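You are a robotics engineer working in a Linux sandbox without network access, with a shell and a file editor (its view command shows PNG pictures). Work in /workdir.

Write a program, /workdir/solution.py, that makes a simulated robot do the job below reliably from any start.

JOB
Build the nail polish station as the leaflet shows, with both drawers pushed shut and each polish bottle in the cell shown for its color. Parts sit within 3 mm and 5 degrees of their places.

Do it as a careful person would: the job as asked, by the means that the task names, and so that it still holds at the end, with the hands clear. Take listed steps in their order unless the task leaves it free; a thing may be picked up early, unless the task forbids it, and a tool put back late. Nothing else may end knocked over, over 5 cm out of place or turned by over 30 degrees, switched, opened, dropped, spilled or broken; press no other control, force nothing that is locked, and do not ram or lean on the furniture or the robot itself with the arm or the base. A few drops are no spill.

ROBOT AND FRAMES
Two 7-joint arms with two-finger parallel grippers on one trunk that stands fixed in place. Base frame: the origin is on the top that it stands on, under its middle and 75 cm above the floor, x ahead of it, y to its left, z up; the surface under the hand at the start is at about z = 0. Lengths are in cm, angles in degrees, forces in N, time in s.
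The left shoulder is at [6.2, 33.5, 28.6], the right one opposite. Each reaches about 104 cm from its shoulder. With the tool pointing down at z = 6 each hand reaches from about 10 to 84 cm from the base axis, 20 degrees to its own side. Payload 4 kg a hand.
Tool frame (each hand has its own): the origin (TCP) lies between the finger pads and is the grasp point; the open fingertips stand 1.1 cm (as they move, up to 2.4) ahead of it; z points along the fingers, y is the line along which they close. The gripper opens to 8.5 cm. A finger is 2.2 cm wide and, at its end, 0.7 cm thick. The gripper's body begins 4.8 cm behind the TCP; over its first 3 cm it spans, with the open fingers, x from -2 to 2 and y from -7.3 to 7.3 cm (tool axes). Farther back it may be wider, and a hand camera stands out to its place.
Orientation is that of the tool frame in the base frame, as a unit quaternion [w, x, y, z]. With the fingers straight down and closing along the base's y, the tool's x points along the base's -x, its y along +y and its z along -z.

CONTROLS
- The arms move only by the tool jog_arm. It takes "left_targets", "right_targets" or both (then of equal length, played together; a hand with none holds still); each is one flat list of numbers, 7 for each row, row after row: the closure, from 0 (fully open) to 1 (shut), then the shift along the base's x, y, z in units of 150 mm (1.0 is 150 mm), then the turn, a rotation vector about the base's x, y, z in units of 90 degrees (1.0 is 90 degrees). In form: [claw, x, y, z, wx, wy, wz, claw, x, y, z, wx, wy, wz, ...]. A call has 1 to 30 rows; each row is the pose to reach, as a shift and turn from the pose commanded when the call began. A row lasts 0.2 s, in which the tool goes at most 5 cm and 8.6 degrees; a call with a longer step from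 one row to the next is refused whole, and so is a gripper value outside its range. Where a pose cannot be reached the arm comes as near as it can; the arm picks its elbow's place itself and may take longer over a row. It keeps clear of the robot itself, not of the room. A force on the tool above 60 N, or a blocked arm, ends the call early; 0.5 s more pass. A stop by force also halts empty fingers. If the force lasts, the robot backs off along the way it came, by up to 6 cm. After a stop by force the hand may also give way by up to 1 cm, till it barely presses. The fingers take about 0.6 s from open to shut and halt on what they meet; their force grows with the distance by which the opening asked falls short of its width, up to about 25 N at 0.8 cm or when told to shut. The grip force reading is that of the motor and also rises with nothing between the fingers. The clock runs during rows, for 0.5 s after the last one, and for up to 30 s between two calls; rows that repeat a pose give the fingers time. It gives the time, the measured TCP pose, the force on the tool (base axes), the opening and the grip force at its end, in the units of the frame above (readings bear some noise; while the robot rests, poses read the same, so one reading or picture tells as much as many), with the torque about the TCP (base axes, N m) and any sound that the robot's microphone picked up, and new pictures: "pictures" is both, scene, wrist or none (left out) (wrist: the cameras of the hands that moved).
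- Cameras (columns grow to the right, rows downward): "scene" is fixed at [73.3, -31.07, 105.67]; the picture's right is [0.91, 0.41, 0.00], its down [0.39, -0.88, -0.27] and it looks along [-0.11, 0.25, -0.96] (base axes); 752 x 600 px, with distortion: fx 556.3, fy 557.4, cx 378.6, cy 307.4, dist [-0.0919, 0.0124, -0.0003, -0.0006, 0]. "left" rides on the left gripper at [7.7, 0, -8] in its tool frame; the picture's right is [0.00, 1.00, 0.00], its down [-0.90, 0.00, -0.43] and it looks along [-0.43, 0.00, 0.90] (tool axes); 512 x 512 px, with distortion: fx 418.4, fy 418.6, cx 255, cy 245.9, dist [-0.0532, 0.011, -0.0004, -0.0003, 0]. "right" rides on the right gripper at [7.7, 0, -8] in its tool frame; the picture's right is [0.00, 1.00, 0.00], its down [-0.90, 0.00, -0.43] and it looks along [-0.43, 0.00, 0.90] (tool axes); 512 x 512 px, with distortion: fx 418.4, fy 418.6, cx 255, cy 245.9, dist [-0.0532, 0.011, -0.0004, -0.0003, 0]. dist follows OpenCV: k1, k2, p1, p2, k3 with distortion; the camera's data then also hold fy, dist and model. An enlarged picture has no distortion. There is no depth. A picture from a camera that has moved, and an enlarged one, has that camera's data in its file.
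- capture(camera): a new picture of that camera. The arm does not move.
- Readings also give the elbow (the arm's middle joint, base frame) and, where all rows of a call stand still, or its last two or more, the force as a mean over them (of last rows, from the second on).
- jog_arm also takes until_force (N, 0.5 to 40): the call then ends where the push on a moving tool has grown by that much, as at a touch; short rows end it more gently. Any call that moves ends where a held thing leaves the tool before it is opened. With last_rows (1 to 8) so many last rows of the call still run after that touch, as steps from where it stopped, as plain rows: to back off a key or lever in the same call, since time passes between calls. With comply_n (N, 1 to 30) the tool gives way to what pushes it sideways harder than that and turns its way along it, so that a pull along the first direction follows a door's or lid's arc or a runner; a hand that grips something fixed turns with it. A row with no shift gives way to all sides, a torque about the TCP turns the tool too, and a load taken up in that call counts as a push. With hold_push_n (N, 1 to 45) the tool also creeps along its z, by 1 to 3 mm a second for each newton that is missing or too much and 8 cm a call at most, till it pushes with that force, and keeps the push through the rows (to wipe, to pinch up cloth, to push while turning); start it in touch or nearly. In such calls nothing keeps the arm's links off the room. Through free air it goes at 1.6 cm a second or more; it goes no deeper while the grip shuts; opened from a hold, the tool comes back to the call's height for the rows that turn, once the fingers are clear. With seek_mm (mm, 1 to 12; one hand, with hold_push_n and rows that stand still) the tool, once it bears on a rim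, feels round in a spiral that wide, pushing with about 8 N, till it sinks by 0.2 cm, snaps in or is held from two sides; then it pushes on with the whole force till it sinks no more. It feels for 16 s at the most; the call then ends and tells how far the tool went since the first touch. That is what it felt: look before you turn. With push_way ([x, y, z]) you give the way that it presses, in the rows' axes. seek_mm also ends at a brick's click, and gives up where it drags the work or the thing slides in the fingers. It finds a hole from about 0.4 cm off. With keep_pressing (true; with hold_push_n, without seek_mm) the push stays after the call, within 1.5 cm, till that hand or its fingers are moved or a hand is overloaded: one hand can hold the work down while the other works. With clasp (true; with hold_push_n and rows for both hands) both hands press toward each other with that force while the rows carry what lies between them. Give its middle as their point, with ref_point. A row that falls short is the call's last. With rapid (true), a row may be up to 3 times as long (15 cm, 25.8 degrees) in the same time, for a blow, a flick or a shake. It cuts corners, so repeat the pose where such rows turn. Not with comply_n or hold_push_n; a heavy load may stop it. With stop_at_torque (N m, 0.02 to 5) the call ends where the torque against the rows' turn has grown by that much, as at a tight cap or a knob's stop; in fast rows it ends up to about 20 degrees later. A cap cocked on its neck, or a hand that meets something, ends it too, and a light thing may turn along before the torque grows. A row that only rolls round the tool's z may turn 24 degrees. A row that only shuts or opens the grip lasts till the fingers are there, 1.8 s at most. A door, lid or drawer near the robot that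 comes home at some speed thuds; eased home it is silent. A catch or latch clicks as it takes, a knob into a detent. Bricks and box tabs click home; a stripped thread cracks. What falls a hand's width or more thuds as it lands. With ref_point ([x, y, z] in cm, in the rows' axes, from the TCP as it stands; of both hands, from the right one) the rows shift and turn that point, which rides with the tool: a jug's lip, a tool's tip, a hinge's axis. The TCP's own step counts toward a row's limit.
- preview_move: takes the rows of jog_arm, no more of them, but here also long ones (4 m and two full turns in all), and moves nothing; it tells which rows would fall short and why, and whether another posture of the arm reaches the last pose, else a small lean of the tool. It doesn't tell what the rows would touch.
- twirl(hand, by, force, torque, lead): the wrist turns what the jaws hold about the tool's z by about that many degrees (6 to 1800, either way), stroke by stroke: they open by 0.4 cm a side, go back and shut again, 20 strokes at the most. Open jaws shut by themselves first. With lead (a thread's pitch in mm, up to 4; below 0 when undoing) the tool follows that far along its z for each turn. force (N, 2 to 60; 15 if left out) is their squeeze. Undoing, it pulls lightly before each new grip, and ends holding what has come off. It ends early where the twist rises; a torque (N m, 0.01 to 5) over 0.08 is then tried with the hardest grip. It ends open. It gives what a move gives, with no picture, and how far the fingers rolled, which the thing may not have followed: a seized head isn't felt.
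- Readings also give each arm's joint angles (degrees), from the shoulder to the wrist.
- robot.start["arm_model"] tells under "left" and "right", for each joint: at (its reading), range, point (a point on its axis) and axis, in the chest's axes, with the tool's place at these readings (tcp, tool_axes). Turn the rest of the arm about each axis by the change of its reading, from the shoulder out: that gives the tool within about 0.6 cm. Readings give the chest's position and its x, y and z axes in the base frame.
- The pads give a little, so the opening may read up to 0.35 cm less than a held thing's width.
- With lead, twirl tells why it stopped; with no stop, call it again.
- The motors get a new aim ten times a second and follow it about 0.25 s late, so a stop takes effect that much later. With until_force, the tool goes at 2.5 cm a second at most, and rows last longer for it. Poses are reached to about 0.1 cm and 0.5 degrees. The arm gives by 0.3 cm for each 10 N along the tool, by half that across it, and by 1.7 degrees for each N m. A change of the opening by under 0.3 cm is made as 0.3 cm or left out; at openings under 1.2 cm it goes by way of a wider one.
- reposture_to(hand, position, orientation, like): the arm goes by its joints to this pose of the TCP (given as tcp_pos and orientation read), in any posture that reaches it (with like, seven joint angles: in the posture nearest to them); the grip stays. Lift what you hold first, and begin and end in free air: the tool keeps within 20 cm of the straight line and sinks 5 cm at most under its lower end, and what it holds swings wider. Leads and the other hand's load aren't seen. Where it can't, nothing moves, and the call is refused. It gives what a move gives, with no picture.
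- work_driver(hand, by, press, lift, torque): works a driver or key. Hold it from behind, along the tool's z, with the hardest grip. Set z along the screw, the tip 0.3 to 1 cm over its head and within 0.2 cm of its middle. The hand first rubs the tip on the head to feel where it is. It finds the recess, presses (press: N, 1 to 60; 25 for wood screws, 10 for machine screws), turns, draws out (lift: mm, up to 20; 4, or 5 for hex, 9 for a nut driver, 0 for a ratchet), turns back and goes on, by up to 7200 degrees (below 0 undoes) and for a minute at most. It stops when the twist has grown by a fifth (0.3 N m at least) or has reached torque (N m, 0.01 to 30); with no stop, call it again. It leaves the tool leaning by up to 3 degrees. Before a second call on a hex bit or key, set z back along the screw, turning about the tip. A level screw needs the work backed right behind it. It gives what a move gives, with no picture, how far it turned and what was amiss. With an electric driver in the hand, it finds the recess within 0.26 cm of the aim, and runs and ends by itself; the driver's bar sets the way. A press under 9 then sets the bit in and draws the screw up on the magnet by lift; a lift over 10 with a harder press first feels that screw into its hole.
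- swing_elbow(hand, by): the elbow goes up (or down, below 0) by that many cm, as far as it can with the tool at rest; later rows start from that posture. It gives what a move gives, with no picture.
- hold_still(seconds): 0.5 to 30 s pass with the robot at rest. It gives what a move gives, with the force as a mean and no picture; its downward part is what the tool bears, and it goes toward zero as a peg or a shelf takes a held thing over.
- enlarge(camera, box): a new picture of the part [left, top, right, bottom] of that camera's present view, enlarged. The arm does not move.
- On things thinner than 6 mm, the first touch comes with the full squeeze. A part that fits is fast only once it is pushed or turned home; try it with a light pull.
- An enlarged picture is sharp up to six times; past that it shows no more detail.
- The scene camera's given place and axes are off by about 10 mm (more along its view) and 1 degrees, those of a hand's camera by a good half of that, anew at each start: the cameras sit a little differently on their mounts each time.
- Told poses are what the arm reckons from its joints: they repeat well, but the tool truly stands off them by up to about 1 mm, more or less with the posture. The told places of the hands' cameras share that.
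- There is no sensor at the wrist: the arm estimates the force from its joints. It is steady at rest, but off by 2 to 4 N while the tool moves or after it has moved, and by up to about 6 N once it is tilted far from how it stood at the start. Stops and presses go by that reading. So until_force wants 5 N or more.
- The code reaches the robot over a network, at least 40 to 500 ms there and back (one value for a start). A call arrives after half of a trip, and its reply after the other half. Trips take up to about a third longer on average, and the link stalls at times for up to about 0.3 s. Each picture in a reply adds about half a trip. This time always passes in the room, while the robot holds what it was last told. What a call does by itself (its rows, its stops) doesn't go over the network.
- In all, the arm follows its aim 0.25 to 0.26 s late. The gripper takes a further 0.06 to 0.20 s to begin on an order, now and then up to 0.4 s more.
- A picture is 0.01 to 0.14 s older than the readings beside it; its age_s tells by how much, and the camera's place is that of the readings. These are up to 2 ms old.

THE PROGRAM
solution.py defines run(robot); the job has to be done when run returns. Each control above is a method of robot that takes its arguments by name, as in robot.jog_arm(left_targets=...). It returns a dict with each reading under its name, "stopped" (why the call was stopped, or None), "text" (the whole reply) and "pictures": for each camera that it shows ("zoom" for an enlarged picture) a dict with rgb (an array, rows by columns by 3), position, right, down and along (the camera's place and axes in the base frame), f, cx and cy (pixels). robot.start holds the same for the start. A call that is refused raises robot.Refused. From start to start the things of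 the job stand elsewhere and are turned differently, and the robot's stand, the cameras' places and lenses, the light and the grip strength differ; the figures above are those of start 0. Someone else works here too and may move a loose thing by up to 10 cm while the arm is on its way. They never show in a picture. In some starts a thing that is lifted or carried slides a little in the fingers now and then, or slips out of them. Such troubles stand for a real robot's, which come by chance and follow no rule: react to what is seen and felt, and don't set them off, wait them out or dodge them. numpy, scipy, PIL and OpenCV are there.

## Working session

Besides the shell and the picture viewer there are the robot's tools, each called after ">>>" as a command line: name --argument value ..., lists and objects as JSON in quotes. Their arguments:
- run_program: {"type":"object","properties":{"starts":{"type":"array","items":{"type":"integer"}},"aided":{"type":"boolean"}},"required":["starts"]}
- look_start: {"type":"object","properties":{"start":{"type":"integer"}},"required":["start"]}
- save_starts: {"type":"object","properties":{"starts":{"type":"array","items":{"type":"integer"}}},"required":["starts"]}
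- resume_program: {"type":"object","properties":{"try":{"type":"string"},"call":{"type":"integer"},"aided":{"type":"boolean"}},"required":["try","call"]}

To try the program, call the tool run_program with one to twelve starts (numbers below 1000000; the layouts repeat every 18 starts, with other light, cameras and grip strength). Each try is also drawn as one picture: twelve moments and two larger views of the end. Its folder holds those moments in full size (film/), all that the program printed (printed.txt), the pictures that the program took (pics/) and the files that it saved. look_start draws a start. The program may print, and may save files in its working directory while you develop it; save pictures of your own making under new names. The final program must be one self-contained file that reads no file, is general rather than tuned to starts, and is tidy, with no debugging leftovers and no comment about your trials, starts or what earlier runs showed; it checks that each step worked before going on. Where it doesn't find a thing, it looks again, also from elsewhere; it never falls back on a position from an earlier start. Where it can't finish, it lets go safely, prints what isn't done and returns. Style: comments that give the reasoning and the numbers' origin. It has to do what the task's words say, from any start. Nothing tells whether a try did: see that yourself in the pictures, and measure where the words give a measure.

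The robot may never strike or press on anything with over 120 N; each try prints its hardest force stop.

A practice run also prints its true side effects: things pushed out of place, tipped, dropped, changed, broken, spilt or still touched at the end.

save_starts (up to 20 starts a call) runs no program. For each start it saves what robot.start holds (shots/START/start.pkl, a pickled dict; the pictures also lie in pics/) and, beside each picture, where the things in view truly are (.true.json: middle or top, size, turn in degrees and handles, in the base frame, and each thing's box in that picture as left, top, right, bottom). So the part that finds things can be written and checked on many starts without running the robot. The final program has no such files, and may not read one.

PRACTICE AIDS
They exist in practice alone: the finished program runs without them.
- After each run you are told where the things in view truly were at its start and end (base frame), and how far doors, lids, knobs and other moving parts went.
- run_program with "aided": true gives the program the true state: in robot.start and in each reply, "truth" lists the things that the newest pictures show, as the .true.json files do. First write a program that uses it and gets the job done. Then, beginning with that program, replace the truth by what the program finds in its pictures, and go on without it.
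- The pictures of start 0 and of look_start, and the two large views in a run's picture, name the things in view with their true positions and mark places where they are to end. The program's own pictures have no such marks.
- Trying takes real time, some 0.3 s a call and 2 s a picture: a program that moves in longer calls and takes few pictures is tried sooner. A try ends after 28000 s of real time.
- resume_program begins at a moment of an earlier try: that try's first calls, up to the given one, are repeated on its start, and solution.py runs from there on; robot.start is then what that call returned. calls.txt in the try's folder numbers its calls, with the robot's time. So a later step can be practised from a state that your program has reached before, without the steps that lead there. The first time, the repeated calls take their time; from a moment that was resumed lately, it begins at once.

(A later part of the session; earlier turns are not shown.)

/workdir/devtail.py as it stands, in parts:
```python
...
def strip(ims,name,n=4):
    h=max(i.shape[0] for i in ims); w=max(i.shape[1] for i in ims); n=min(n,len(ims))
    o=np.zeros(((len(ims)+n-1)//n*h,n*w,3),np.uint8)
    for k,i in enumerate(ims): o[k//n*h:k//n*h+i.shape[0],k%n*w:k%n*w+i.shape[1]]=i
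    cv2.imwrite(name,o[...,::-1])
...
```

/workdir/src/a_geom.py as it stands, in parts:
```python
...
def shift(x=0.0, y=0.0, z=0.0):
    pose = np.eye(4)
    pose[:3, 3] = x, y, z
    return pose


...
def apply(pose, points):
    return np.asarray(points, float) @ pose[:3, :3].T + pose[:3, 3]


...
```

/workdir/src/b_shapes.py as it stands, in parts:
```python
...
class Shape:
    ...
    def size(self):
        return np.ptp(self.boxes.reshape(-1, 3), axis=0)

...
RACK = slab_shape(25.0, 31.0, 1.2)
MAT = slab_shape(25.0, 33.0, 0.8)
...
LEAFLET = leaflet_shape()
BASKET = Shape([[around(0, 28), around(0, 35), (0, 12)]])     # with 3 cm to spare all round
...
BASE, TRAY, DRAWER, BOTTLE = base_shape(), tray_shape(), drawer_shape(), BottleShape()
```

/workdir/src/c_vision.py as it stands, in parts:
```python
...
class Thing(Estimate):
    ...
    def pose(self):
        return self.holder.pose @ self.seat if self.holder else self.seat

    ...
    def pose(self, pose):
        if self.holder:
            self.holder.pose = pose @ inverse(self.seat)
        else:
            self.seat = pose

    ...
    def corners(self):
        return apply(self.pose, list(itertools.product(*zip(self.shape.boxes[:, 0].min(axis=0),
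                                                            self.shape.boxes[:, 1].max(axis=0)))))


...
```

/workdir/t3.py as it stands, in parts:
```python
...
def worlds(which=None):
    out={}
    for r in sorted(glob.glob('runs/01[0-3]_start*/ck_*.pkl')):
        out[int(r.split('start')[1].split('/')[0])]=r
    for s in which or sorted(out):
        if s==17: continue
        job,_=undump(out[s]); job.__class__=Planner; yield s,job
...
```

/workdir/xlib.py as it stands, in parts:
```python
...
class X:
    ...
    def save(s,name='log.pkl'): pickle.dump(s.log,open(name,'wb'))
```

```bash
cd /workdir; cat src/j_handle.py src/k_build.py; cat t3.py dv.py ed.py; cut -c1-220 runs/014_start0/trace.txt | tail -50; ls runs/014_start0/tr | tr '\n' ' '
```

```text
# --------------------------------------------------------------------------
# Taking a thing, seeing how it sits in the fingers, and putting it down.
# --------------------------------------------------------------------------

TOUCH = 8.0             # N: twice the error of the force reading, and half of what slides a part in the grip
PADS = shift(0, 0, 1.4)     # the middle of the pads' contact, in the tool frame


class Handler(Planner):
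    """Moves things with one hand while the other one's camera watches."""

    def take(self, thing, anchor, ways):
        """Pick the thing up so that it can go along one of the ways (in the anchor's frame)."""
        for _ in range(6):
            plan = self.plan(thing, anchor.pose @ ways)
            if plan is None:
                raise NoGrip(f'no grip on the {thing.name} suits both where it is and where it goes')
            hand, grip = plan.hand, plan.grip
            TRACE('plan', thing, [], hand.name, to_vector(grip.tool), plan.way, plan.cost)  # DEV
            self.watch(plan, thing, anchor.pose @ ways[plan.way])
            hand.set_gap(grip.opening)
            self.travel(hand, backed(plan.start @ grip.tool, HOVER))
            if self.approach(plan, thing):
                break
        else:
            raise Trouble(f'the {thing.name} is never where it was last seen')
        hand.set_gap(0)
        TRACE('grip', thing, [], hand.gap, grip.width)  # DEV
        if abs(hand.gap - grip.width) > 0.35:
            self.let_go(hand, grip.opening)
            raise Trouble(f'the fingers missed the {thing.name}')
        thing.sit_in(None)
        hand.held, hand.grip, hand.slip = thing, grip, np.eye(4)
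        hand.in_hand = inverse(grip.tool)
        self.move(hand, raised(hand.tool, HOVER), 1.5)
        return plan

    def approach(self, plan, thing):
        """Bring the open fingers round the thing, looking on the way. False if the plan no longer holds."""
        hand, grip = plan.hand, plan.grip
        if not self.table_unchanged():
            return False
        for back in (0,) if thing.holder else (HOVER / 3, 0):
            if not self.refit(hand, thing):
                self.move(hand, backed(plan.start @ grip.tool, HOVER))
                self.locate(thing)
                return False
            thing.seat = thing.seat @ min(twins(thing.shape, np.eye(4)),
                                          key=lambda spin: apart(thing.pose @ spin, plan.start)[1])
            distance, angle = apart(thing.pose, plan.start)
            TRACE('approach', thing, [], distance, angle)  # DEV
            if distance > 0.8 or angle > 6:
                self.move(hand, backed(plan.start @ grip.tool, HOVER))
                return False
            target = thing.pose @ grip.tool
            if back or thing.holder:
                self.move(hand, backed(target, HOVER / 3), 1.5)
        if stopped := hand.line(target, 0.5, until_force=TOUCH):
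            TRACE('bump', thing, [], stopped)  # DEV
            if apart(hand.tool, target)[0] > 0.5:
                self.move(hand, backed(hand.tool, HOVER))
                raise Trouble(f'the fingers met something on the way to the {thing.name}')
        return True

    def table_unchanged(self):
        """Someone else may move things. Check the loose ones, and find again those that are gone."""
        view, unchanged = self.picture(), True
        for thing in self.loose():
            if thing.shape is BOTTLE:
                axis = apply(thing.pose, [(0, 0, z) for z in np.arange(1, 6.6, 0.5)])
                pixels = view.project(axis)
                screens = [(other.pose, other.shape.boxes) for other in self.standing(thing)] + view.blockers
                seen = view.inside(pixels, 1) & ~np.any([hidden(axis, view.pose[:3, 3], *screen, 0.5)
                                                         for screen in screens], axis=0)
                column, row = np.round(pixels[seen]).astype(int).T
                gone = seen.sum() > 8 and coloured(view, thing.name.split()[0])[row, column].mean() < 0.3
            else:
                share, count = support(view, thing, self.things, 0.4)
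                gone = count > 120 and share < 0.5
            if gone:
                TRACE('gone', thing, [view])  # DEV
                self.locate(thing)
                return False
        return unchanged

    def refit(self, hand, thing):
        """Fit a thing in the hand's picture. Returns whether it is there."""
        view = self.picture(hand)
        if thing.shape is BOTTLE and not thing.holder:
            found = self.find_bottle(view, thing, within=7)
            TRACE('refit', thing, [view], found)  # DEV
            return found
        return self.settle([view], thing.holder or thing, 1.2) and support(view, thing, self.things, 0.15)[0] > 0.4

    def watch(self, plan, thing, way):
        """Put the other hand's camera where it will see the thing go along the way from the side."""
        watcher, across = self.other(plan.hand), plan.place.tools[-1][:3, 1]
        low = thing.shape.points[::12] if len(thing.shape.points) else box_points(thing.shape.boxes, 2)
        points = np.r_[apply(way[0], low), apply(way[-2], low)]
        centre = points.mean(axis=0)
        # The working hand's own camera looks along its pads, so the view across them adds most.
        views = self.viewpoints(watcher, points, (35, 50), (26, 34), [plan.pick, plan.place],
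                                lambda eye: 0.3 * abs(unit((eye - centre)[:2]) @ across[:2]), [thing])
        self.watching = self.go_and_see(watcher, views)
        if not self.watching:
            self.park(watcher)

    def move(self, hand, target, pace=3.0):
        if stopped := hand.line(target, pace):
            raise Trouble(f'the {hand.name} arm was stopped: {stopped}')

    def carry(self, hand, pose, pace=1.5):
        """Move the held thing straight to a pose."""
        self.move(hand, pose @ inverse(hand.in_hand), pace)

    def both_views(self, hand, points):
        """The hand's own picture, and a close one from the other hand, or failing that the scene camera."""
        watcher = self.other(hand)
        return [self.picture(hand), self.close_up(watcher if self.watching else None, points)]

    def measure(self, hand, anchor, slide=0.0):
        """See where the held thing and the anchor truly are. It may have slid by slide cm in the grip."""
        part, tool = hand.held, hand.tool
        part.pose = tool @ hand.in_hand
        views = self.both_views(hand, np.r_[part.corners, anchor.corners])
        # Between flat pads a thing can only slide and swivel; the rest is the cameras' error.
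        wobble = 0.4 if part.shape.size[1] < 1 else 1.5
        pads = Thing('pads', Shape([]), hand.tool @ PADS @ hand.slip, (0.3, 0.06, 0.3, wobble, 3, wobble))
        part.sit_in(pads, inverse(hand.grip.tool @ PADS))
        self.base.pose = levelled(self.base.pose, 0)
        if slide:
            search(views, anchor, moves(x=(0.6, 0.12), y=(0.6, 0.12), rz=(1.5, 0.75)), 0.15, self.things)
        anchor.believe(anchor.pose, (0.3, 0.3, 0.15, 0.3, 0.3, 1))
        fit([(view, anchor) for view in views], [anchor, views[1].mount], self.things, (0.3, 0.2, 0.12))
        if slide:
            search(views, pads, moves(x=(slide, slide / 10), z=(slide, slide / 10), ry=(10 * slide, 1.25 * slide)),
                   slide / 8, self.things)
            pads.believe(pads.pose, pads.spread)
        fit([(view, thing) for view in views for thing in (pads, anchor)], [pads, anchor, views[1].mount],
            self.things, (0.25, 0.15, 0.1, 0.06))
        shares = [[support(view, thing, self.things, 0.08) for view in views] for thing in (part, anchor)]
        slip = to_vector(inverse(hand.tool @ PADS) @ pads.pose)
        TRACE('measure', part, views, slip, np.ravel(shares), to_vector(inverse(views[1].mount.prior) @ views[1].mount.pose), things=[part, anchor])  # DEV
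        hand.slip = from_vector(slip * (1, 0, 1, 0, 1, 0))
        hand.in_hand = inverse(hand.tool) @ part.pose
        part.sit_in(None)
        for thing, seen in zip((part, anchor), shares):
            share, count = np.array(seen).T
            if share @ count < max(0.45 * count.sum(), 15):
                raise Trouble(f'the {thing.name} is not where it should show in the pictures')

    def let_go(self, hand, opening):
        hand.set_gap(opening)
        if hand.held:
            hand.held.pose, hand.held = hand.tool @ hand.in_hand, None
        self.move(hand, backed(hand.tool, RETREAT), 1.0)

    def lower(self, hand, goal, extra=0.25):
        """Set the held thing right over the goal, then lower it till it touches. Returns how high it stays."""
        step = step_between(hand.tool, goal @ inverse(hand.in_hand))
        # Correcting while sinking keeps the joints moving one way, so their friction doesn't jerk.
        drops = np.linspace(0.15, extra - step[2], min(int(-step[2] / 0.3) + 2, 30))
        stopped = hand.rows([np.r_[step[:2], -drop, step[3:]] for drop in drops], until_force=TOUCH)
        short = (hand.tool @ hand.in_hand)[2, 3] - goal[2, 3]
        TRACE('lower', hand.held, [], step, short, hand.reading('wrist_force'), stopped)  # DEV
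        return short

    def off_by(self, part, goal):
        """How far the farthest corner of the part is from where it belongs, sideways and upward."""
        if part.shape is BOTTLE:
            spots = [(0, 0, 0), (0, 0, 4)]
        else:
            spots = box_points(part.shape.boxes, 100)
        miss = apply(part.pose, spots) - apply(goal, spots)
        return np.linalg.norm(miss[:, :2], axis=1).max(), miss[:, 2].max()

    def insert(self, part, anchor, seat, depth, clear=4.0):
        """Put a part into its seat in the anchor, depth below the rim; clear is the height to come in at."""
        ways = np.array([[raised(twin, depth + clear), raised(twin, depth), twin] for twin in twins(part.shape, seat)])
        plan = self.take(part, anchor, ways)
        hand, (over, _, seat) = plan.hand, ways[plan.way]
        self.travel(hand, anchor.pose @ over @ inverse(hand.in_hand))
        self.watch(plan, part, anchor.pose @ ways[plan.way])
        self.measure(hand, anchor, 1.2)
        self.carry(hand, anchor.pose @ over)
        for attempt in range(5):
            self.carry(hand, raised(anchor.pose @ seat, depth + 0.6), 0.8)
            self.measure(hand, anchor, 0.4)
            short = self.lower(hand, anchor.pose @ seat)
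            if short > 0.25 and attempt > 0:
                stopped = hand.rows([np.zeros(6)] * 2, hold_push_n=10, seek_mm=4, push_way=[0, 0, -1])
                TRACE('seek', part, [], (hand.tool @ hand.in_hand)[2, 3] - (anchor.pose @ seat)[2, 3], stopped)  # DEV
            self.measure(hand, anchor, 0.6)
            aside, high = self.off_by(part, anchor.pose @ seat)
            TRACE('home', part, [], aside, high, to_vector(inverse(anchor.pose @ seat) @ part.pose))  # DEV
            if high < 0.3:
                break
            self.move(hand, raised(hand.tool, depth + 1.2 - short), 0.8)
        else:
            raise Trouble(f'the {part.name} does not go in')
        self.let_go(hand, hand.grip.opening)
        self.verify(hand, part, anchor, seat)

    def verify(self, hand, part, anchor, seat):
        """See whether the part that was let go sits in its seat, and count it to the anchor if so."""
        part.pose = anchor.pose @ seat
        views = self.both_views(hand, np.r_[part.corners, anchor.corners])
        anchor.believe(anchor.pose, (0.3, 0.3, 0.15, 0.3, 0.3, 1))
        fit([(view, anchor) for view in views], [anchor, views[1].mount], self.things, (0.3, 0.2, 0.12))
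        part.believe(anchor.pose @ seat, (0.2, 0.2, 0.3, 2, 2, 1))
        fit([(view, thing) for view in views for thing in (part, anchor)], [part, anchor, views[1].mount],
            self.things, (0.3, 0.2, 0.12, 0.08))
        share, count = np.array([support(view, part, self.things, 0.08) for view in views]).T
        aside, high = self.off_by(part, anchor.pose @ seat)
        TRACE('verify', part, views, aside, high, to_vector(inverse(anchor.pose @ seat) @ part.pose), share, count, things=[part, anchor])  # DEV
        part.sit_in(anchor, seat if part.shape.size[1] < 1 else None)


# --------------------------------------------------------------------------
# The leaflet's steps.
# --------------------------------------------------------------------------

SLOT_FLOOR = 0.8
TRAY_SEAT = shift(0, 0.6, 5.7)


class Builder(Handler):

    def panels(self):
        for panel, (x, y) in zip(self.plates, [SHORT_SLOTS[k] for k in (1, 0, 2)]):
            self.insert(panel, self.base, shift(x, y, SLOT_FLOOR) @ turn('z', 90), BASE_TOP - SLOT_FLOOR)
            checkpoint(self, 'panel')  # DEV
        self.insert(self.plates[3], self.base, shift(0, LONG_SLOT_Y, SLOT_FLOOR), BASE_TOP - SLOT_FLOOR)


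exec(open('dv.py').read())
import time
def worlds(which=None):
    out={}
    for r in sorted(glob.glob('runs/01[0-3]_start*/ck_*.pkl')):
        out[int(r.split('start')[1].split('/')[0])]=r
    for s in which or sorted(out):
        if s==17: continue
        job,_=undump(out[s]); job.__class__=Planner; yield s,job
CELLS={c:(x,y) for row,y in ((('teal','blue','purple','pink'),1.1),(('red','orange','yellow','green'),-3.1)) for c,x in zip(row,(-6.35,-2.1,2.1,6.35))}
def seat(job,t,s): t.sit_in(job.base,s)
def go(job,t,s,up):
    seats=twins(t.shape,s); t0=time.time()
    p=job.plan(t,np.array([[raised(job.base.pose@q,up),raised(job.base.pose@q,up/2),job.base.pose@q] for q in seats]))
    seat(job,t,s); return say(p,t0)
def say(p,t0): return '--' if p is None else '%s%.1f'%(p.hand.name[0],p.cost)+('(%.0fs)'%(time.time()-t0) if time.time()-t0>3 else '')
if __name__=='__main__':
  for s,job in worlds([int(a) for a in sys.argv[1:]]):
    o=[]; P=job.plates; T=shift(0,.6,5.7)
    for t,(x,y) in zip(P[:3],SHORT_SLOTS): o.append(go(job,t,shift(x,y,.8)@turn('z',90),5))
    o.append(go(job,P[3],shift(0,LONG_SLOT_Y,.8),5)); o.append('T'); o.append(go(job,job.tray,T,4.5)); o.append('D')
    for d,x in zip(job.drawers,(-4.4,4.4)):
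        t0=time.time(); way=[job.base.pose@shift(x,y,z) for y,z in ((-11.2,6),(-11.2,1.8),(-5.5,1.8))]
        o.append(say(job.plan(d,np.array([way])),t0))
        pts=apply(way[1],box_points(DRAWER.boxes,.5))
        o[-1]+=str([t.name for t in job.standing(d) if t is not job.base and t.shape not in (MAT,RACK) and box_distance(pts,t.pose,t.shape.boxes).min()<.5] or '')
        seat(job,d,shift(x,.26,1.8))
    o.append('V'); o.append(go(job,P[4],T@shift(0,-1,1),6.5))
    for t,x in zip(P[5:8],GROOVES_X): o.append(go(job,t,T@shift(x,-1,1)@turn('z',90),6.5))
    o.append('B')
    for c,xy in CELLS.items():
        ly=lean_of(job.bottles[c].pose)>45; o.append(go(job,job.bottles[c],T@shift(*xy,1),8.5)+('~' if ly else ''))
    o.append('M'); o.append(go(job,P[8],T@shift(0,4.6,1.5),6.5))
    print(s,*o,flush=True)
# offline: sources + devtail in one namespace
import glob, sys
for _f in sorted(glob.glob('/workdir/src/[a-z]_*.py'))+['/workdir/devtail.py']: exec(compile(open(_f).read(),_f,'exec'))
def TRACE(*a,**k): pass
import json
from PIL import Image
def pic(run,name,mount=None,cast=1.0):
    d=json.load(open(f'runs/{run}/pics/{name}.json')); d['rgb']=np.array(Image.open(f'runs/{run}/pics/{name}.png'))[...,:3]
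    return View(d,mount or Estimate(np.eye(4),(1,1,2,1,1,1)),cast)
def sub(f,a,b):
    f='/workdir/src/'+f if '/' not in f else f
    s=open(f).read(); assert s.count(a)==1,(f,a[:60],s.count(a)); open(f,'w').write(s.replace(a,b))
57 c81 t158 measure short panel [0.05 -0 0.07 -0.16 0.24 -0.2] [1 75 0.85 110 0.96 134 1 377] [-0.16 0.21 -0.13 -0.19 -0.2 -0.15]
58 c82 t161 lower short panel [-0.03 0.05 -1.46 0.23 0.78 -0.34] 0.96 [-0.9 -0.6 1.1] stopped in row 5 (right hand): the force on the tool changed by as much as was asked; the commanded pose now lies on the row's line, a
59 c84 t161 measure short panel [0.06 -0.01 0.08 -0.04 0.49 -0.1] [1 70 1 72 0.98 124 1 338] [-0.13 0.17 -0.14 -0.15 -0.19 -0.14]
60 c84 t161 home short panel 0.07 0.86 [-0.07 -0.01 0.85 -0.36 0.15 -0.08]
61 c88 t164 measure short panel [0.07 -0 0.04 -0.25 0.43 -0.18] [1 75 0.91 112 0.9 146 1 385] [-0.14 0.19 -0.14 -0.19 -0.2 -0.1]
62 c89 t167 lower short panel [0.1 0.09 -1.6 -0.05 -0 -0.05] 0.98 [-0.4 0 0.6] stopped in row 6 (right hand): the force on the tool changed by as much as was asked; the commanded pose now lies on the row's line, as far a
63 c90 t173 seek short panel 0.37 stopped in row 2 (right hand): it sank and bears again, or is held from two sides; the commanded pose is now the measured one
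64 c92 t173 measure short panel [0 -0.01 0.03 0.1 5.41 -0.19] [1 68 1 68 0.94 125 1 386] [-0.13 0.18 -0.12 -0.17 -0.17 -0.14]
65 c92 t173 home short panel 0.5 0.84 [-0.1 0 0.37 0.06 6.09 0.43]
66 c96 t177 measure short panel [-0.01 -0.01 0.03 -0.12 5.47 -0.16] [1 75 1 109 0.92 146 1 333] [-0.14 0.19 -0.13 -0.21 -0.21 -0.21]
67 c97 t180 lower short panel [0.07 0.05 -1.61 0.13 0.21 0.12] 0.02 [-2.5 -0.4 3.9] None
68 c99 t180 measure short panel [-0 -0.01 0.02 0.03 5.46 -0.25] [1 62 1 63 0.96 118 1 267] [-0.13 0.18 -0.11 -0.18 -0.21 -0.18]
69 c99 t180 home short panel 0.02 0.0 [0.01 -0.01 -0 0.1 -0.11 0.06]
70 c103 t184 verify short panel 0.09 -0.09 [-0.09 -0.01 -0.11 -0.16 0.26 -0.15] [0.92 0.57] [113 108]
71 c103 t184 plan short panel right [0 -0 5.41 -180 0 0] 0 0.18
72 c108 t199 settle rack 0.97 392
73 c108 t199 approach short panel 0.09 0.18
74 c111 t204 grip short panel 0.6 0.6
75 c118 t218 measure short panel [-0.06 -0 -0.03 0.07 -0.93 -0.38] [0.97 75 0.99 111 0.98 259 0.98 692] [-0.01 0.13 -0.07 -0.23 -0.31 -0.45]
76 c122 t221 measure short panel [-0.05 -0.01 -0.01 -0.09 0.17 -0.27] [1 76 0.86 110 0.97 132 0.98 611] [-0.09 0.17 -0.1 -0.24 -0.21 -0.17]
77 c123 t224 lower short panel [-0.05 -0.02 -1.59 -0.31 1.04 -0.33] 0.0 [-2.7 -0.5 4.7] None
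78 c125 t224 measure short panel [-0.04 -0.02 0.01 0.1 0.72 -0.19] [1 64 0.97 65 0.99 116 0.98 572] [-0.11 0.18 -0.12 -0.19 -0.19 -0.17]
79 c125 t224 home short panel 0.07 0.02 [0.06 -0.02 -0.05 0.07 -0.82 -0.12]
80 c129 t229 verify short panel 0.16 -0.2 [0.08 0.12 -0.27 1.49 -0.81 -0.16] [0.97 0.51] [124 107]
81 c129 t229 plan long panel right [2.6 -0 5.41 -180 0 0] 0 0.75
82 c135 t243 settle rack 0.98 607
83 c135 t243 approach long panel 0.05 0.11
84 c138 t249 grip long panel 0.6 0.6
85 c143 t255 measure long panel [-0.03 -0.04 -0.13 0.43 -0.26 0.23] [0.97 86 1 209 0.95 266 0.95 652] [0.02 0.02 0.05 -0.02 0.32 -0.35]
86 c147 t259 measure long panel [0 -0.06 -0.03 0.52 1.19 -0.02] [0.98 86 0.99 188 1 147 0.89 508] [0.01 0.04 0.06 0 0.21 -0.2]
87 c148 t262 lower long panel [0.06 -0.05 -1.5 1.5 0.38 -0.26] 0.31 [1.4 -2.8 1.8] stopped in row 6 (right hand): the force on the tool changed by as much as was asked; the commanded pose now lies on the row's line, as f
88 c150 t262 measure long panel [0.04 -0.01 -0.08 0.16 -1.71 -0.22] [0.92 75 1 124 0.98 127 0.89 450] [0.04 -0 0.06 -0.08 0.16 -0.11]
89 c150 t262 home long panel 0.25 1.0 [-0.07 -0.02 0.51 -0.55 3.28 0.36]
90 c154 t266 measure long panel [0.06 -0.05 0.05 0.11 -1.8 0.15] [0.91 86 0.93 199 0.96 145 0.9 516] [0.02 0.03 0.05 -0.04 0.22 -0.16]
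91 c155 t268 lower long panel [-0.07 -0.01 -1.55 0.25 -0.15 0.2] -0.11 [0.4 0.3 3.7] None
92 c157 t268 measure long panel [0.05 -0.02 -0.09 0.27 -1.96 -0.25] [0.91 75 1 125 1 126 0.89 455] [0.05 0.02 0.03 -0.07 0.16 -0.11]
93 c157 t268 home long panel 0.06 0.09 [0.02 0.03 0.05 0.2 0.26 0.22]
94 c161 t273 verify long panel 0.09 -0.0 [0.05 -0.02 -0.06 -0.16 0.4 0.11] [1 0.99] [179 175]
95 c161 t273 plan tray right [0 4.42 4.01 -180 0 0] 0 0.59
96 c171 t293 settle tray 0.98 412
97 c171 t293 approach tray 0.39 0.5
98 c173 t295 settle tray 0.96 284
99 c173 t295 approach tray 0.38 0.53
100 c175 t300 grip tray 2.84 2.85
101 c181 t315 measure tray [0.02 -0.01 -0.04 -0.22 0.29 -0.09] [0.97 161 0.97 563 0 0 0.91 434] [0.04 0.14 -0.09 -0.16 -0.22 -0.32]
102 c185 t318 measure tray [0.03 -0.02 -0.06 -0.1 0.33 -0.01] [0.96 161 0.95 543 0 0 0.89 221] [0.04 0.14 -0.03 -0.11 -0.19 -0.27]
103 c186 t321 lower tray [0.04 0.01 -1.1 0.22 0.05 0.4] 0.12 [-1 -1.7 3.1] None
104 c188 t321 measure tray [0.01 -0.01 0.01 -0.1 0.32 -0.01] [0.96 161 0.93 540 0 0 0.87 193] [0.08 0.21 -0.05 -0.1 -0.24 -0.28]
105 c188 t321 home tray 0.31 -0.09 [0.2 -0.06 -0.13 0.03 -0.26 0.65]
106 c192 t326 verify tray 0.35 -0.16 [0.23 -0.08 -0.19 -0.03 -0.16 0.63] [0.98 0.95] [362 732]
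001_settle.jpg 002_calibrate.jpg 003_calibrate.jpg 004_rack.jpg 005_settle.jpg 006_settle.jpg 007_knob.jpg 008_settle.jpg 009_knob.jpg 043_settle.jpg 046_measure.jpg 047_measure.jpg 049_measure.jpg 051_verify.jpg 053_settle.jpg 056_measure.jpg 057_measure.jpg 059_measure.jpg 061_measure.jpg 064_measure.jpg 066_measure.jpg 068_measure.jpg 070_verify.jpg 072_settle.jpg 075_measure.jpg 076_measure.jpg 078_measure.jpg 080_verify.jpg 082_settle.jpg 085_measure.jpg 086_measure.jpg 088_measure.jpg 090_measure.jpg 092_measure.jpg 094_verify.jpg 096_settle.jpg 098_settle.jpg 101_measure.jpg 102_measure.jpg 104_measure.jpg 106_verify.jpg 
```

```bash
cd /workdir; cut -c1-200 runs/014_start0/trace.txt | sed -n 42,57p; echo; cut -c1-200 runs/014_start3/trace.txt | tail -58; ls runs/014_start3 runs/014_start3/film; cat runs/014_start3/printed.txt | tail; tail -15 runs/014_start3/calls.txt | cut -c1-250
```

```text
42 c41 t87 plan short panel right [0 -0 5.41 -180 0 0] 0 0.15
43 c46 t117 settle rack 0.99 701
44 c46 t117 approach short panel 0.32 0.3
45 c49 t122 grip short panel 0.6 0.6
46 c53 t126 measure short panel [0.02 0 -0.06 0.07 0.4 -0.43] [0.97 76 0.8 112 1 528 1 475] [0.11 0.18 -0.07 -0.16 -0.53 -0.77]
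47 c57 t130 measure short panel [0.06 -0 -0.05 -0.07 -0.1 -0.24] [0.99 75 0.85 109 1 335 1 474] [0.01 0.16 -0.08 -0.18 -0.45 -0.69]
48 c58 t133 lower short panel [-0.06 -0.03 -1.57 0.17 -0.98 0.05] 0.14 [-2.4 -0.6 2.6] stopped in row 7 (right hand): the force on the tool changed by as much as was asked; the commanded pose now lies
49 c60 t133 measure short panel [0.05 -0 0.03 0 -0.09 -0.27] [1 64 1 65 0.97 232 1 453] [-0.01 0.13 -0.1 -0.16 -0.31 -0.5]
50 c60 t133 home short panel 0.07 -0.0 [0.02 0.03 -0.01 -0.22 -0.08 0.24]
51 c64 t138 verify short panel 0.12 -0.03 [0.02 0.11 -0.04 1.38 -0.12 0.05] [1 1] [126 109]
52 c64 t138 plan short panel right [-0 0 5.41 0 180 0] 1 0.17
53 c69 t144 settle rack 0.98 641
54 c69 t144 approach short panel 0.11 0.03
55 c72 t149 grip short panel 0.6 0.6
56 c77 t155 measure short panel [0.06 -0.01 -0 0.08 -0.21 -0.26] [0.99 76 0.8 113 0.92 286 1 364] [-0.03 0.17 -0.1 -0.2 -0.34 -0.42]
57 c81 t158 measure short panel [0.05 -0 0.07 -0.16 0.24 -0.2] [1 75 0.85 110 0.96 134 1 377] [-0.16 0.21 -0.13 -0.19 -0.2 -0.15]

39 c40 t83 bottle pink bottle 90.0 0.61 0.34
40 c41 t83 bottle pink bottle 0.0 0.84 0.89
41 c41 t83 bottle pink bottle 90.0 0.62 0.31
42 c41 t83 plan short panel right [0 -0 5.41 -180 0 0] 0 0.25
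43 c46 t118 settle rack 0.99 694
44 c46 t118 approach short panel 0.19 0.36
45 c49 t124 grip short panel 0.59 0.6
46 c53 t129 measure short panel [0.01 0 0.01 -0.15 0.21 -0.09] [1 76 0.86 124 1 532 1 479] [0.05 -0.02 0.1 -0.01 -0 0.05]
47 c57 t133 measure short panel [-0.02 0 0.04 -0.11 0.85 -0.1] [0.99 77 0.96 117 1 345 1 441] [0.04 -0.06 0.08 -0.03 0 0.04]
48 c58 t136 lower short panel [-0.04 -0.04 -1.55 -0.22 0.77 0.15] 0.02 [-1.3 -2.4 4.7] None
49 c60 t136 measure short panel [0.01 -0 0.04 0.03 1.3 -0.03] [1 63 0.94 69 1 244 1 448] [0.03 -0.04 0.08 -0 -0.02 0.05]
50 c60 t136 home short panel 0.07 0.07 [0.06 0.01 0.01 0.22 -0.72 -0.16]
51 c64 t140 verify short panel 0.06 -0.04 [0.03 0.01 -0.05 0.32 0.07 -0.4] [0.93 1] [125 109]
52 c64 t140 plan short panel right [-2 -0 5.41 -180 0 0] 0 0.77
53 c69 t148 settle rack 0.99 743
54 c69 t148 approach short panel 0.03 0.05
55 c72 t154 grip short panel 0.59 0.6
56 c78 t163 measure short panel [-0.02 -0.01 -0.03 0.29 0.12 -0.19] [0.98 118 0.93 123 0.99 242 1 279] [0.04 -0.03 0.15 -0.02 -0 0.08]
57 c82 t166 measure short panel [-0.03 0 0.1 -0.03 0.16 -0.08] [1 93 0.99 117 1 171 1 350] [0.03 -0.03 0.11 -0.02 0.03 0.1]
58 c83 t169 lower short panel [-0 0.01 -1.48 0.41 0.28 -0.02] -0.04 [-1.9 -1.9 3.9] None
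59 c85 t169 measure short panel [-0.03 -0 0.09 -0.14 0.19 -0.02] [1 80 1 65 1 94 1 345] [0.01 -0 0.14 0.02 0.02 0.04]
60 c85 t169 home short panel 0.05 -0.02 [0.04 0.02 -0.03 -0.06 -0.2 -0.02]
61 c89 t174 verify short panel 0.05 -0.02 [0.04 0 -0.02 -0.08 0.04 -0.22] [1 1] [126 111]
62 c89 t174 plan short panel right [2.5 0 5.36 -0 -168 -0] 1 1.67
63 c94 t193 settle rack 0.95 414
64 c94 t193 approach short panel 0.03 0.0
65 c97 t199 grip short panel 0.59 0.6
66 c104 t212 measure short panel [-0.05 -0.01 0.05 0.2 -0.24 -0.01] [1 95 0.88 142 0.94 277 0.98 610] [-0.02 -0.08 0.14 -0.01 0.01 -0.01]
67 c108 t216 measure short panel [-0.09 0.01 0.13 0.11 0.35 -0.07] [1 95 0.87 142 0.94 166 0.98 529] [-0.03 -0.07 0.13 0.01 -0.01 0.01]
68 c109 t219 lower short panel [0.02 0.07 -1.57 -0.38 0.59 0.08] 0.13 [-0.5 0 1] stopped in row 7 (right hand): the force on the tool changed by as much as was asked; the commanded pose now lies on th
69 c111 t219 measure short panel [-0.17 0.01 0.03 0.03 6.43 -0.01] [1 72 0.97 98 0.97 146 0.98 488] [-0.03 -0.05 0.13 0.03 -0.04 -0.02]
70 c111 t219 home short panel 0.41 0.97 [-0.18 0 0.51 0.12 5.98 0.28]
71 c115 t223 measure short panel [-0.17 0.02 -0.02 -0.4 6.13 -0.17] [0.92 53 0.98 142 0.98 175 0.99 530] [0 -0.07 0.12 -0.01 -0.07 0.01]
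72 c116 t226 lower short panel [0.02 -0.09 -1.66 0.37 -0.03 0.03] -0.08 [-1.4 -2.8 3.7] None
73 c118 t226 measure short panel [-0.16 -0 -0.01 0.17 6.46 -0.42] [1 58 1 90 0.98 137 0.98 490] [-0.02 -0.06 0.15 0.02 -0.02 0]
74 c118 t226 home short panel 0.05 -0.02 [-0.04 -0.01 -0.02 -0.14 0.12 0.27]
75 c122 t231 verify short panel 0.05 -0.03 [-0.03 -0.02 -0.03 -0.32 0.01 -0.26] [1 0.98] [110 124]
76 c122 t231 plan long panel right [2.6 -0 5.41 -180 0 0] 0 0.72
77 c127 t240 settle rack 0.98 561
78 c127 t240 approach long panel 0.04 0.02
79 c130 t246 grip long panel 0.59 0.6
80 c135 t252 measure long panel [-0.08 0.01 0.01 -0.71 0.86 -0.41] [0.99 85 0.97 184 0.95 251 0.98 536] [-0.02 -0.13 0.1 -0.01 -0.07 -0.02]
81 c139 t256 measure long panel [-0.03 0.02 0.05 -0.64 0.72 -0.18] [1 87 0.98 181 0.94 139 0.97 451] [-0.02 -0.1 0.1 0.06 -0.1 0.02]
82 c140 t259 lower long panel [-0.11 -0.03 -1.63 0.16 0 0.09] 0.93 [-1.1 -2 -0.6] stopped in row 6 (right hand): the force on the tool changed by as much as was asked; the commanded pose now lies on t
83 c142 t259 measure long panel [-0.03 -0.01 0.06 0.03 -0.06 0.02] [1 81 1 129 0.97 132 0.95 385] [-0.02 -0.11 0.1 0.08 -0.04 -0.05]
84 c142 t259 home long panel 0.23 1.08 [-0.04 0.18 1 0.79 0.54 -0.36]
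85 c146 t262 measure long panel [-0.04 0.02 0.16 -0.72 0.95 -0.44] [1 87 0.99 179 0.95 143 0.98 452] [-0 -0.12 0.09 0.07 -0.13 0.01]
86 c147 t266 lower long panel [0.07 -0.03 -1.53 1.05 -0.31 -0.65] 0.72 [-0.9 -1.2 -0.9] stopped in row 7 (right hand): the force on the tool changed by as much as was asked; the commanded pose now lie
87 c148 t283 seek long panel -0.44 None
88 c150 t283 measure long panel [0.03 -0 -0.24 0.14 0.89 -0.1] [1 74 0.98 117 0.99 123 0.94 373] [-0.05 -0.1 0.11 0.07 -0.02 -0.06]
89 c150 t283 home long panel 0.18 0.02 [0.01 0.02 -0.01 1.99 0.13 -0.07]
90 c154 t289 verify long panel 0.12 0.04 [-0.03 0.06 -0.04 1.04 0.47 -0.34] [0.98 1] [174 192]
91 c154 t289 plan tray right [-0 4.42 4.01 0 180 0] 0 0.39
92 c162 t323 settle tray 0.99 495
93 c162 t323 approach tray 0.13 0.49
94 c164 t325 settle tray 0.98 286
95 c164 t325 approach tray 0.12 1.17
96 c166 t329 grip tray 2.85 2.85
runs/014_start3:
calls.txt
ck_122.pkl
ck_154.pkl
ck_167.pkl
ck_41.pkl
ck_64.pkl
ck_89.pkl
film
film.png
pics
printed.txt
solution.py
tr
trace.txt

runs/014_start3/film:
00_0s.png
01_16s.png
02_32s.png
03_74s.png
04_92s.png
05_119s.png
06_141s.png
07_158s.png
08_194s.png
09_240s.png
10_304s.png
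11_331s.png
bas 0.1/0, lon 0.2/-0, tra 0.2/0, dra 0.1/-0, dra 0.1/-0, red 0.1, ora 0.4, yel 0.1, gre 0.1
ck 41 surveyed t=84
ck 64 panel t=141
ck 89 panel t=174
ck 122 panel t=231
ck 154 panels t=289
TROUBLE the right arm was stopped: stopped in row 5 (right hand): the held thing left the tool; the commanded pose is now the measured one
ck 167 failed t=331
391 45
153 289.3 s capture
154 289.6 s enlarge
155 294.0 s jog_arm
156 304.1 s reposture_to
157 306.2 s jog_arm
158 307.7 s jog_arm
159 318.1 s reposture_to
160 323.0 s reposture_to
161 323.2 s capture
162 323.6 s capture
163 325.5 s jog_arm
164 325.7 s capture
165 327.9 s jog_arm
166 329.4 s jog_arm
167 330.9 s jog_arm
```

View /workdir/runs/014_start0/tr/059_measure.jpg

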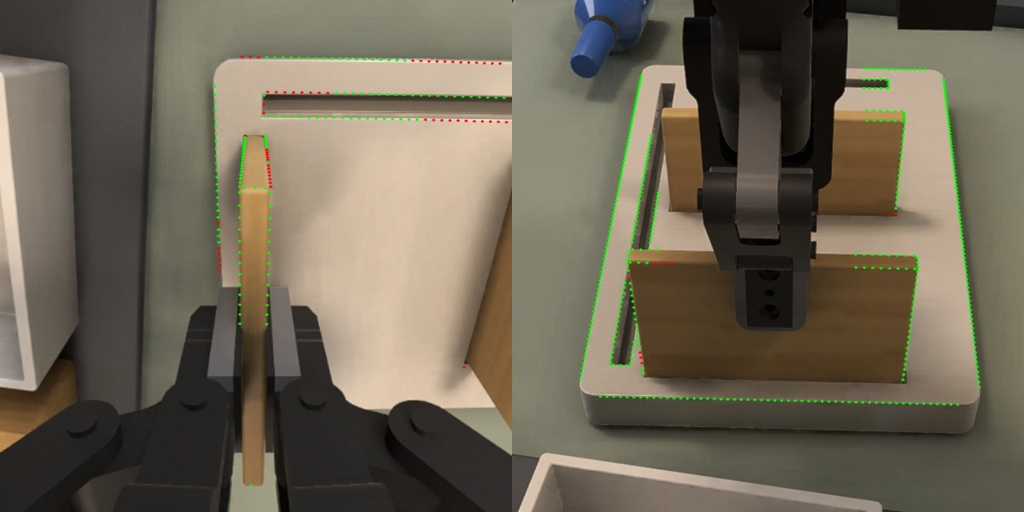

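View /workdir/runs/014_start0/tr/104_measure.jpg

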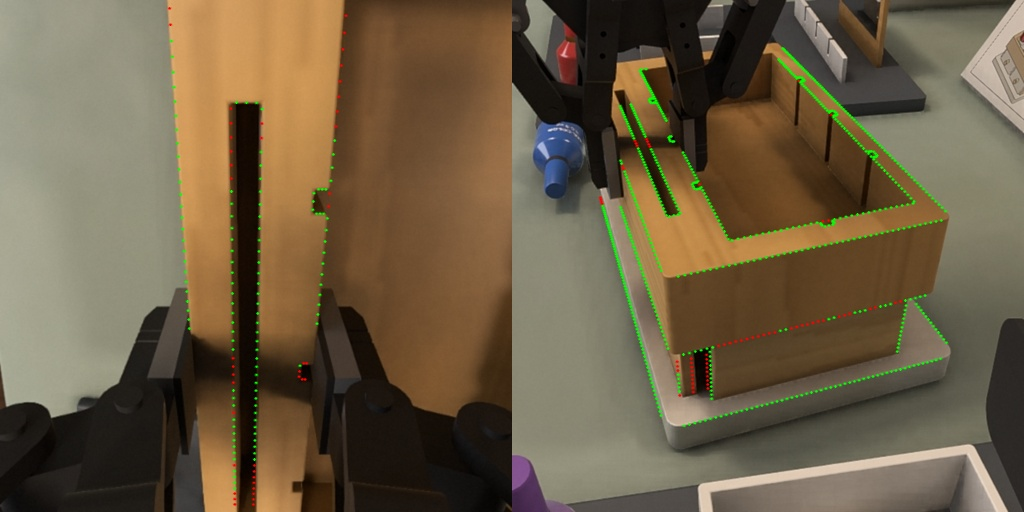

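```bash
cd /workdir; ls runs/014_start3/pics | tail -5; python -c "
from PIL import Image
a=Image.open('runs/014_start3/film/11_331s.png'); print(a.size)
b=Image.open('runs/014_start3/tr/094_settle.jpg'); print(b.size)
o=Image.new('RGB',(a.size[0]+b.size[0],max(a.size[1],b.size[1]))); o.paste(a,(0,0)); o.paste(b,(a.size[0],0)); o.save('v/s3end.png')"
```

```text
187_scene.png
188_right.json
188_right.png
190_right.json
190_right.png
(640, 400)
(512, 512)
```

View /workdir/v/s3end.png

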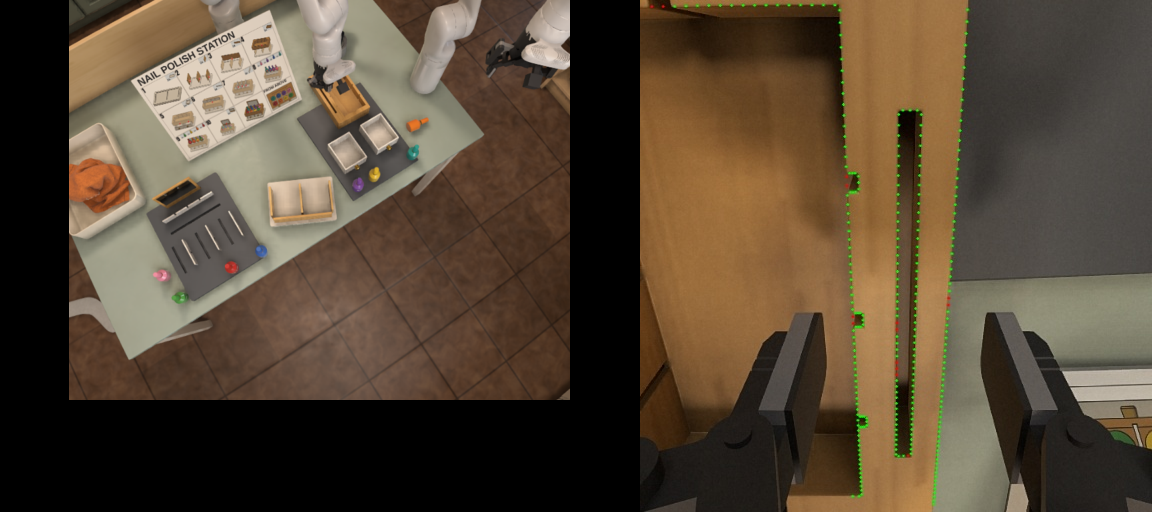

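```bash
cd /workdir
cat > top.py <<'E'
exec(open('t3.py').read().split("if __name__")[0])
def top(job,label='',extra=(),S=4):
    im=np.full((int(95*S),int(130*S),3),255,np.uint8)
    P=lambda p: np.int32(np.stack([(65-p[...,1])*S,(90-p[...,0])*S],-1))
    for t in sorted(job.things,key=lambda t:t.corners[:,2].max()):
        col={MAT:(200,200,200),RACK:(170,170,170),BASE:(255,220,180),TRAY:(220,160,80),DRAWER:(180,200,255),BOTTLE:(255,0,120),LEAFLET:(230,255,230),BASKET:(255,240,220)}.get(t.shape,(90,60,0))
        for b in t.shape.boxes:
            c=apply(t.pose,list(itertools.product(*zip(*b)))); cv2.fillConvexPoly(im,cv2.convexHull(P(c)),col)
    for x in (-4.4,4.4):
        c=apply(job.base.pose@shift(x,-11.2),list(itertools.product((-4,4),(-6.5,5),(0,)))); cv2.polylines(im,[cv2.convexHull(P(c))],True,(255,0,0),1)
    for c,col in extra: cv2.polylines(im,[cv2.convexHull(P(c))],True,col,1)
    cv2.putText(im,str(label),(5,20),0,.7,(0,0,0),2); return im
if __name__=='__main__':
    strip([top(j,s,S=3) for s,j in worlds([int(a) for a in sys.argv[1:]])],'v/top.png',4)
E
python top.py
```

```text
(no output)
```

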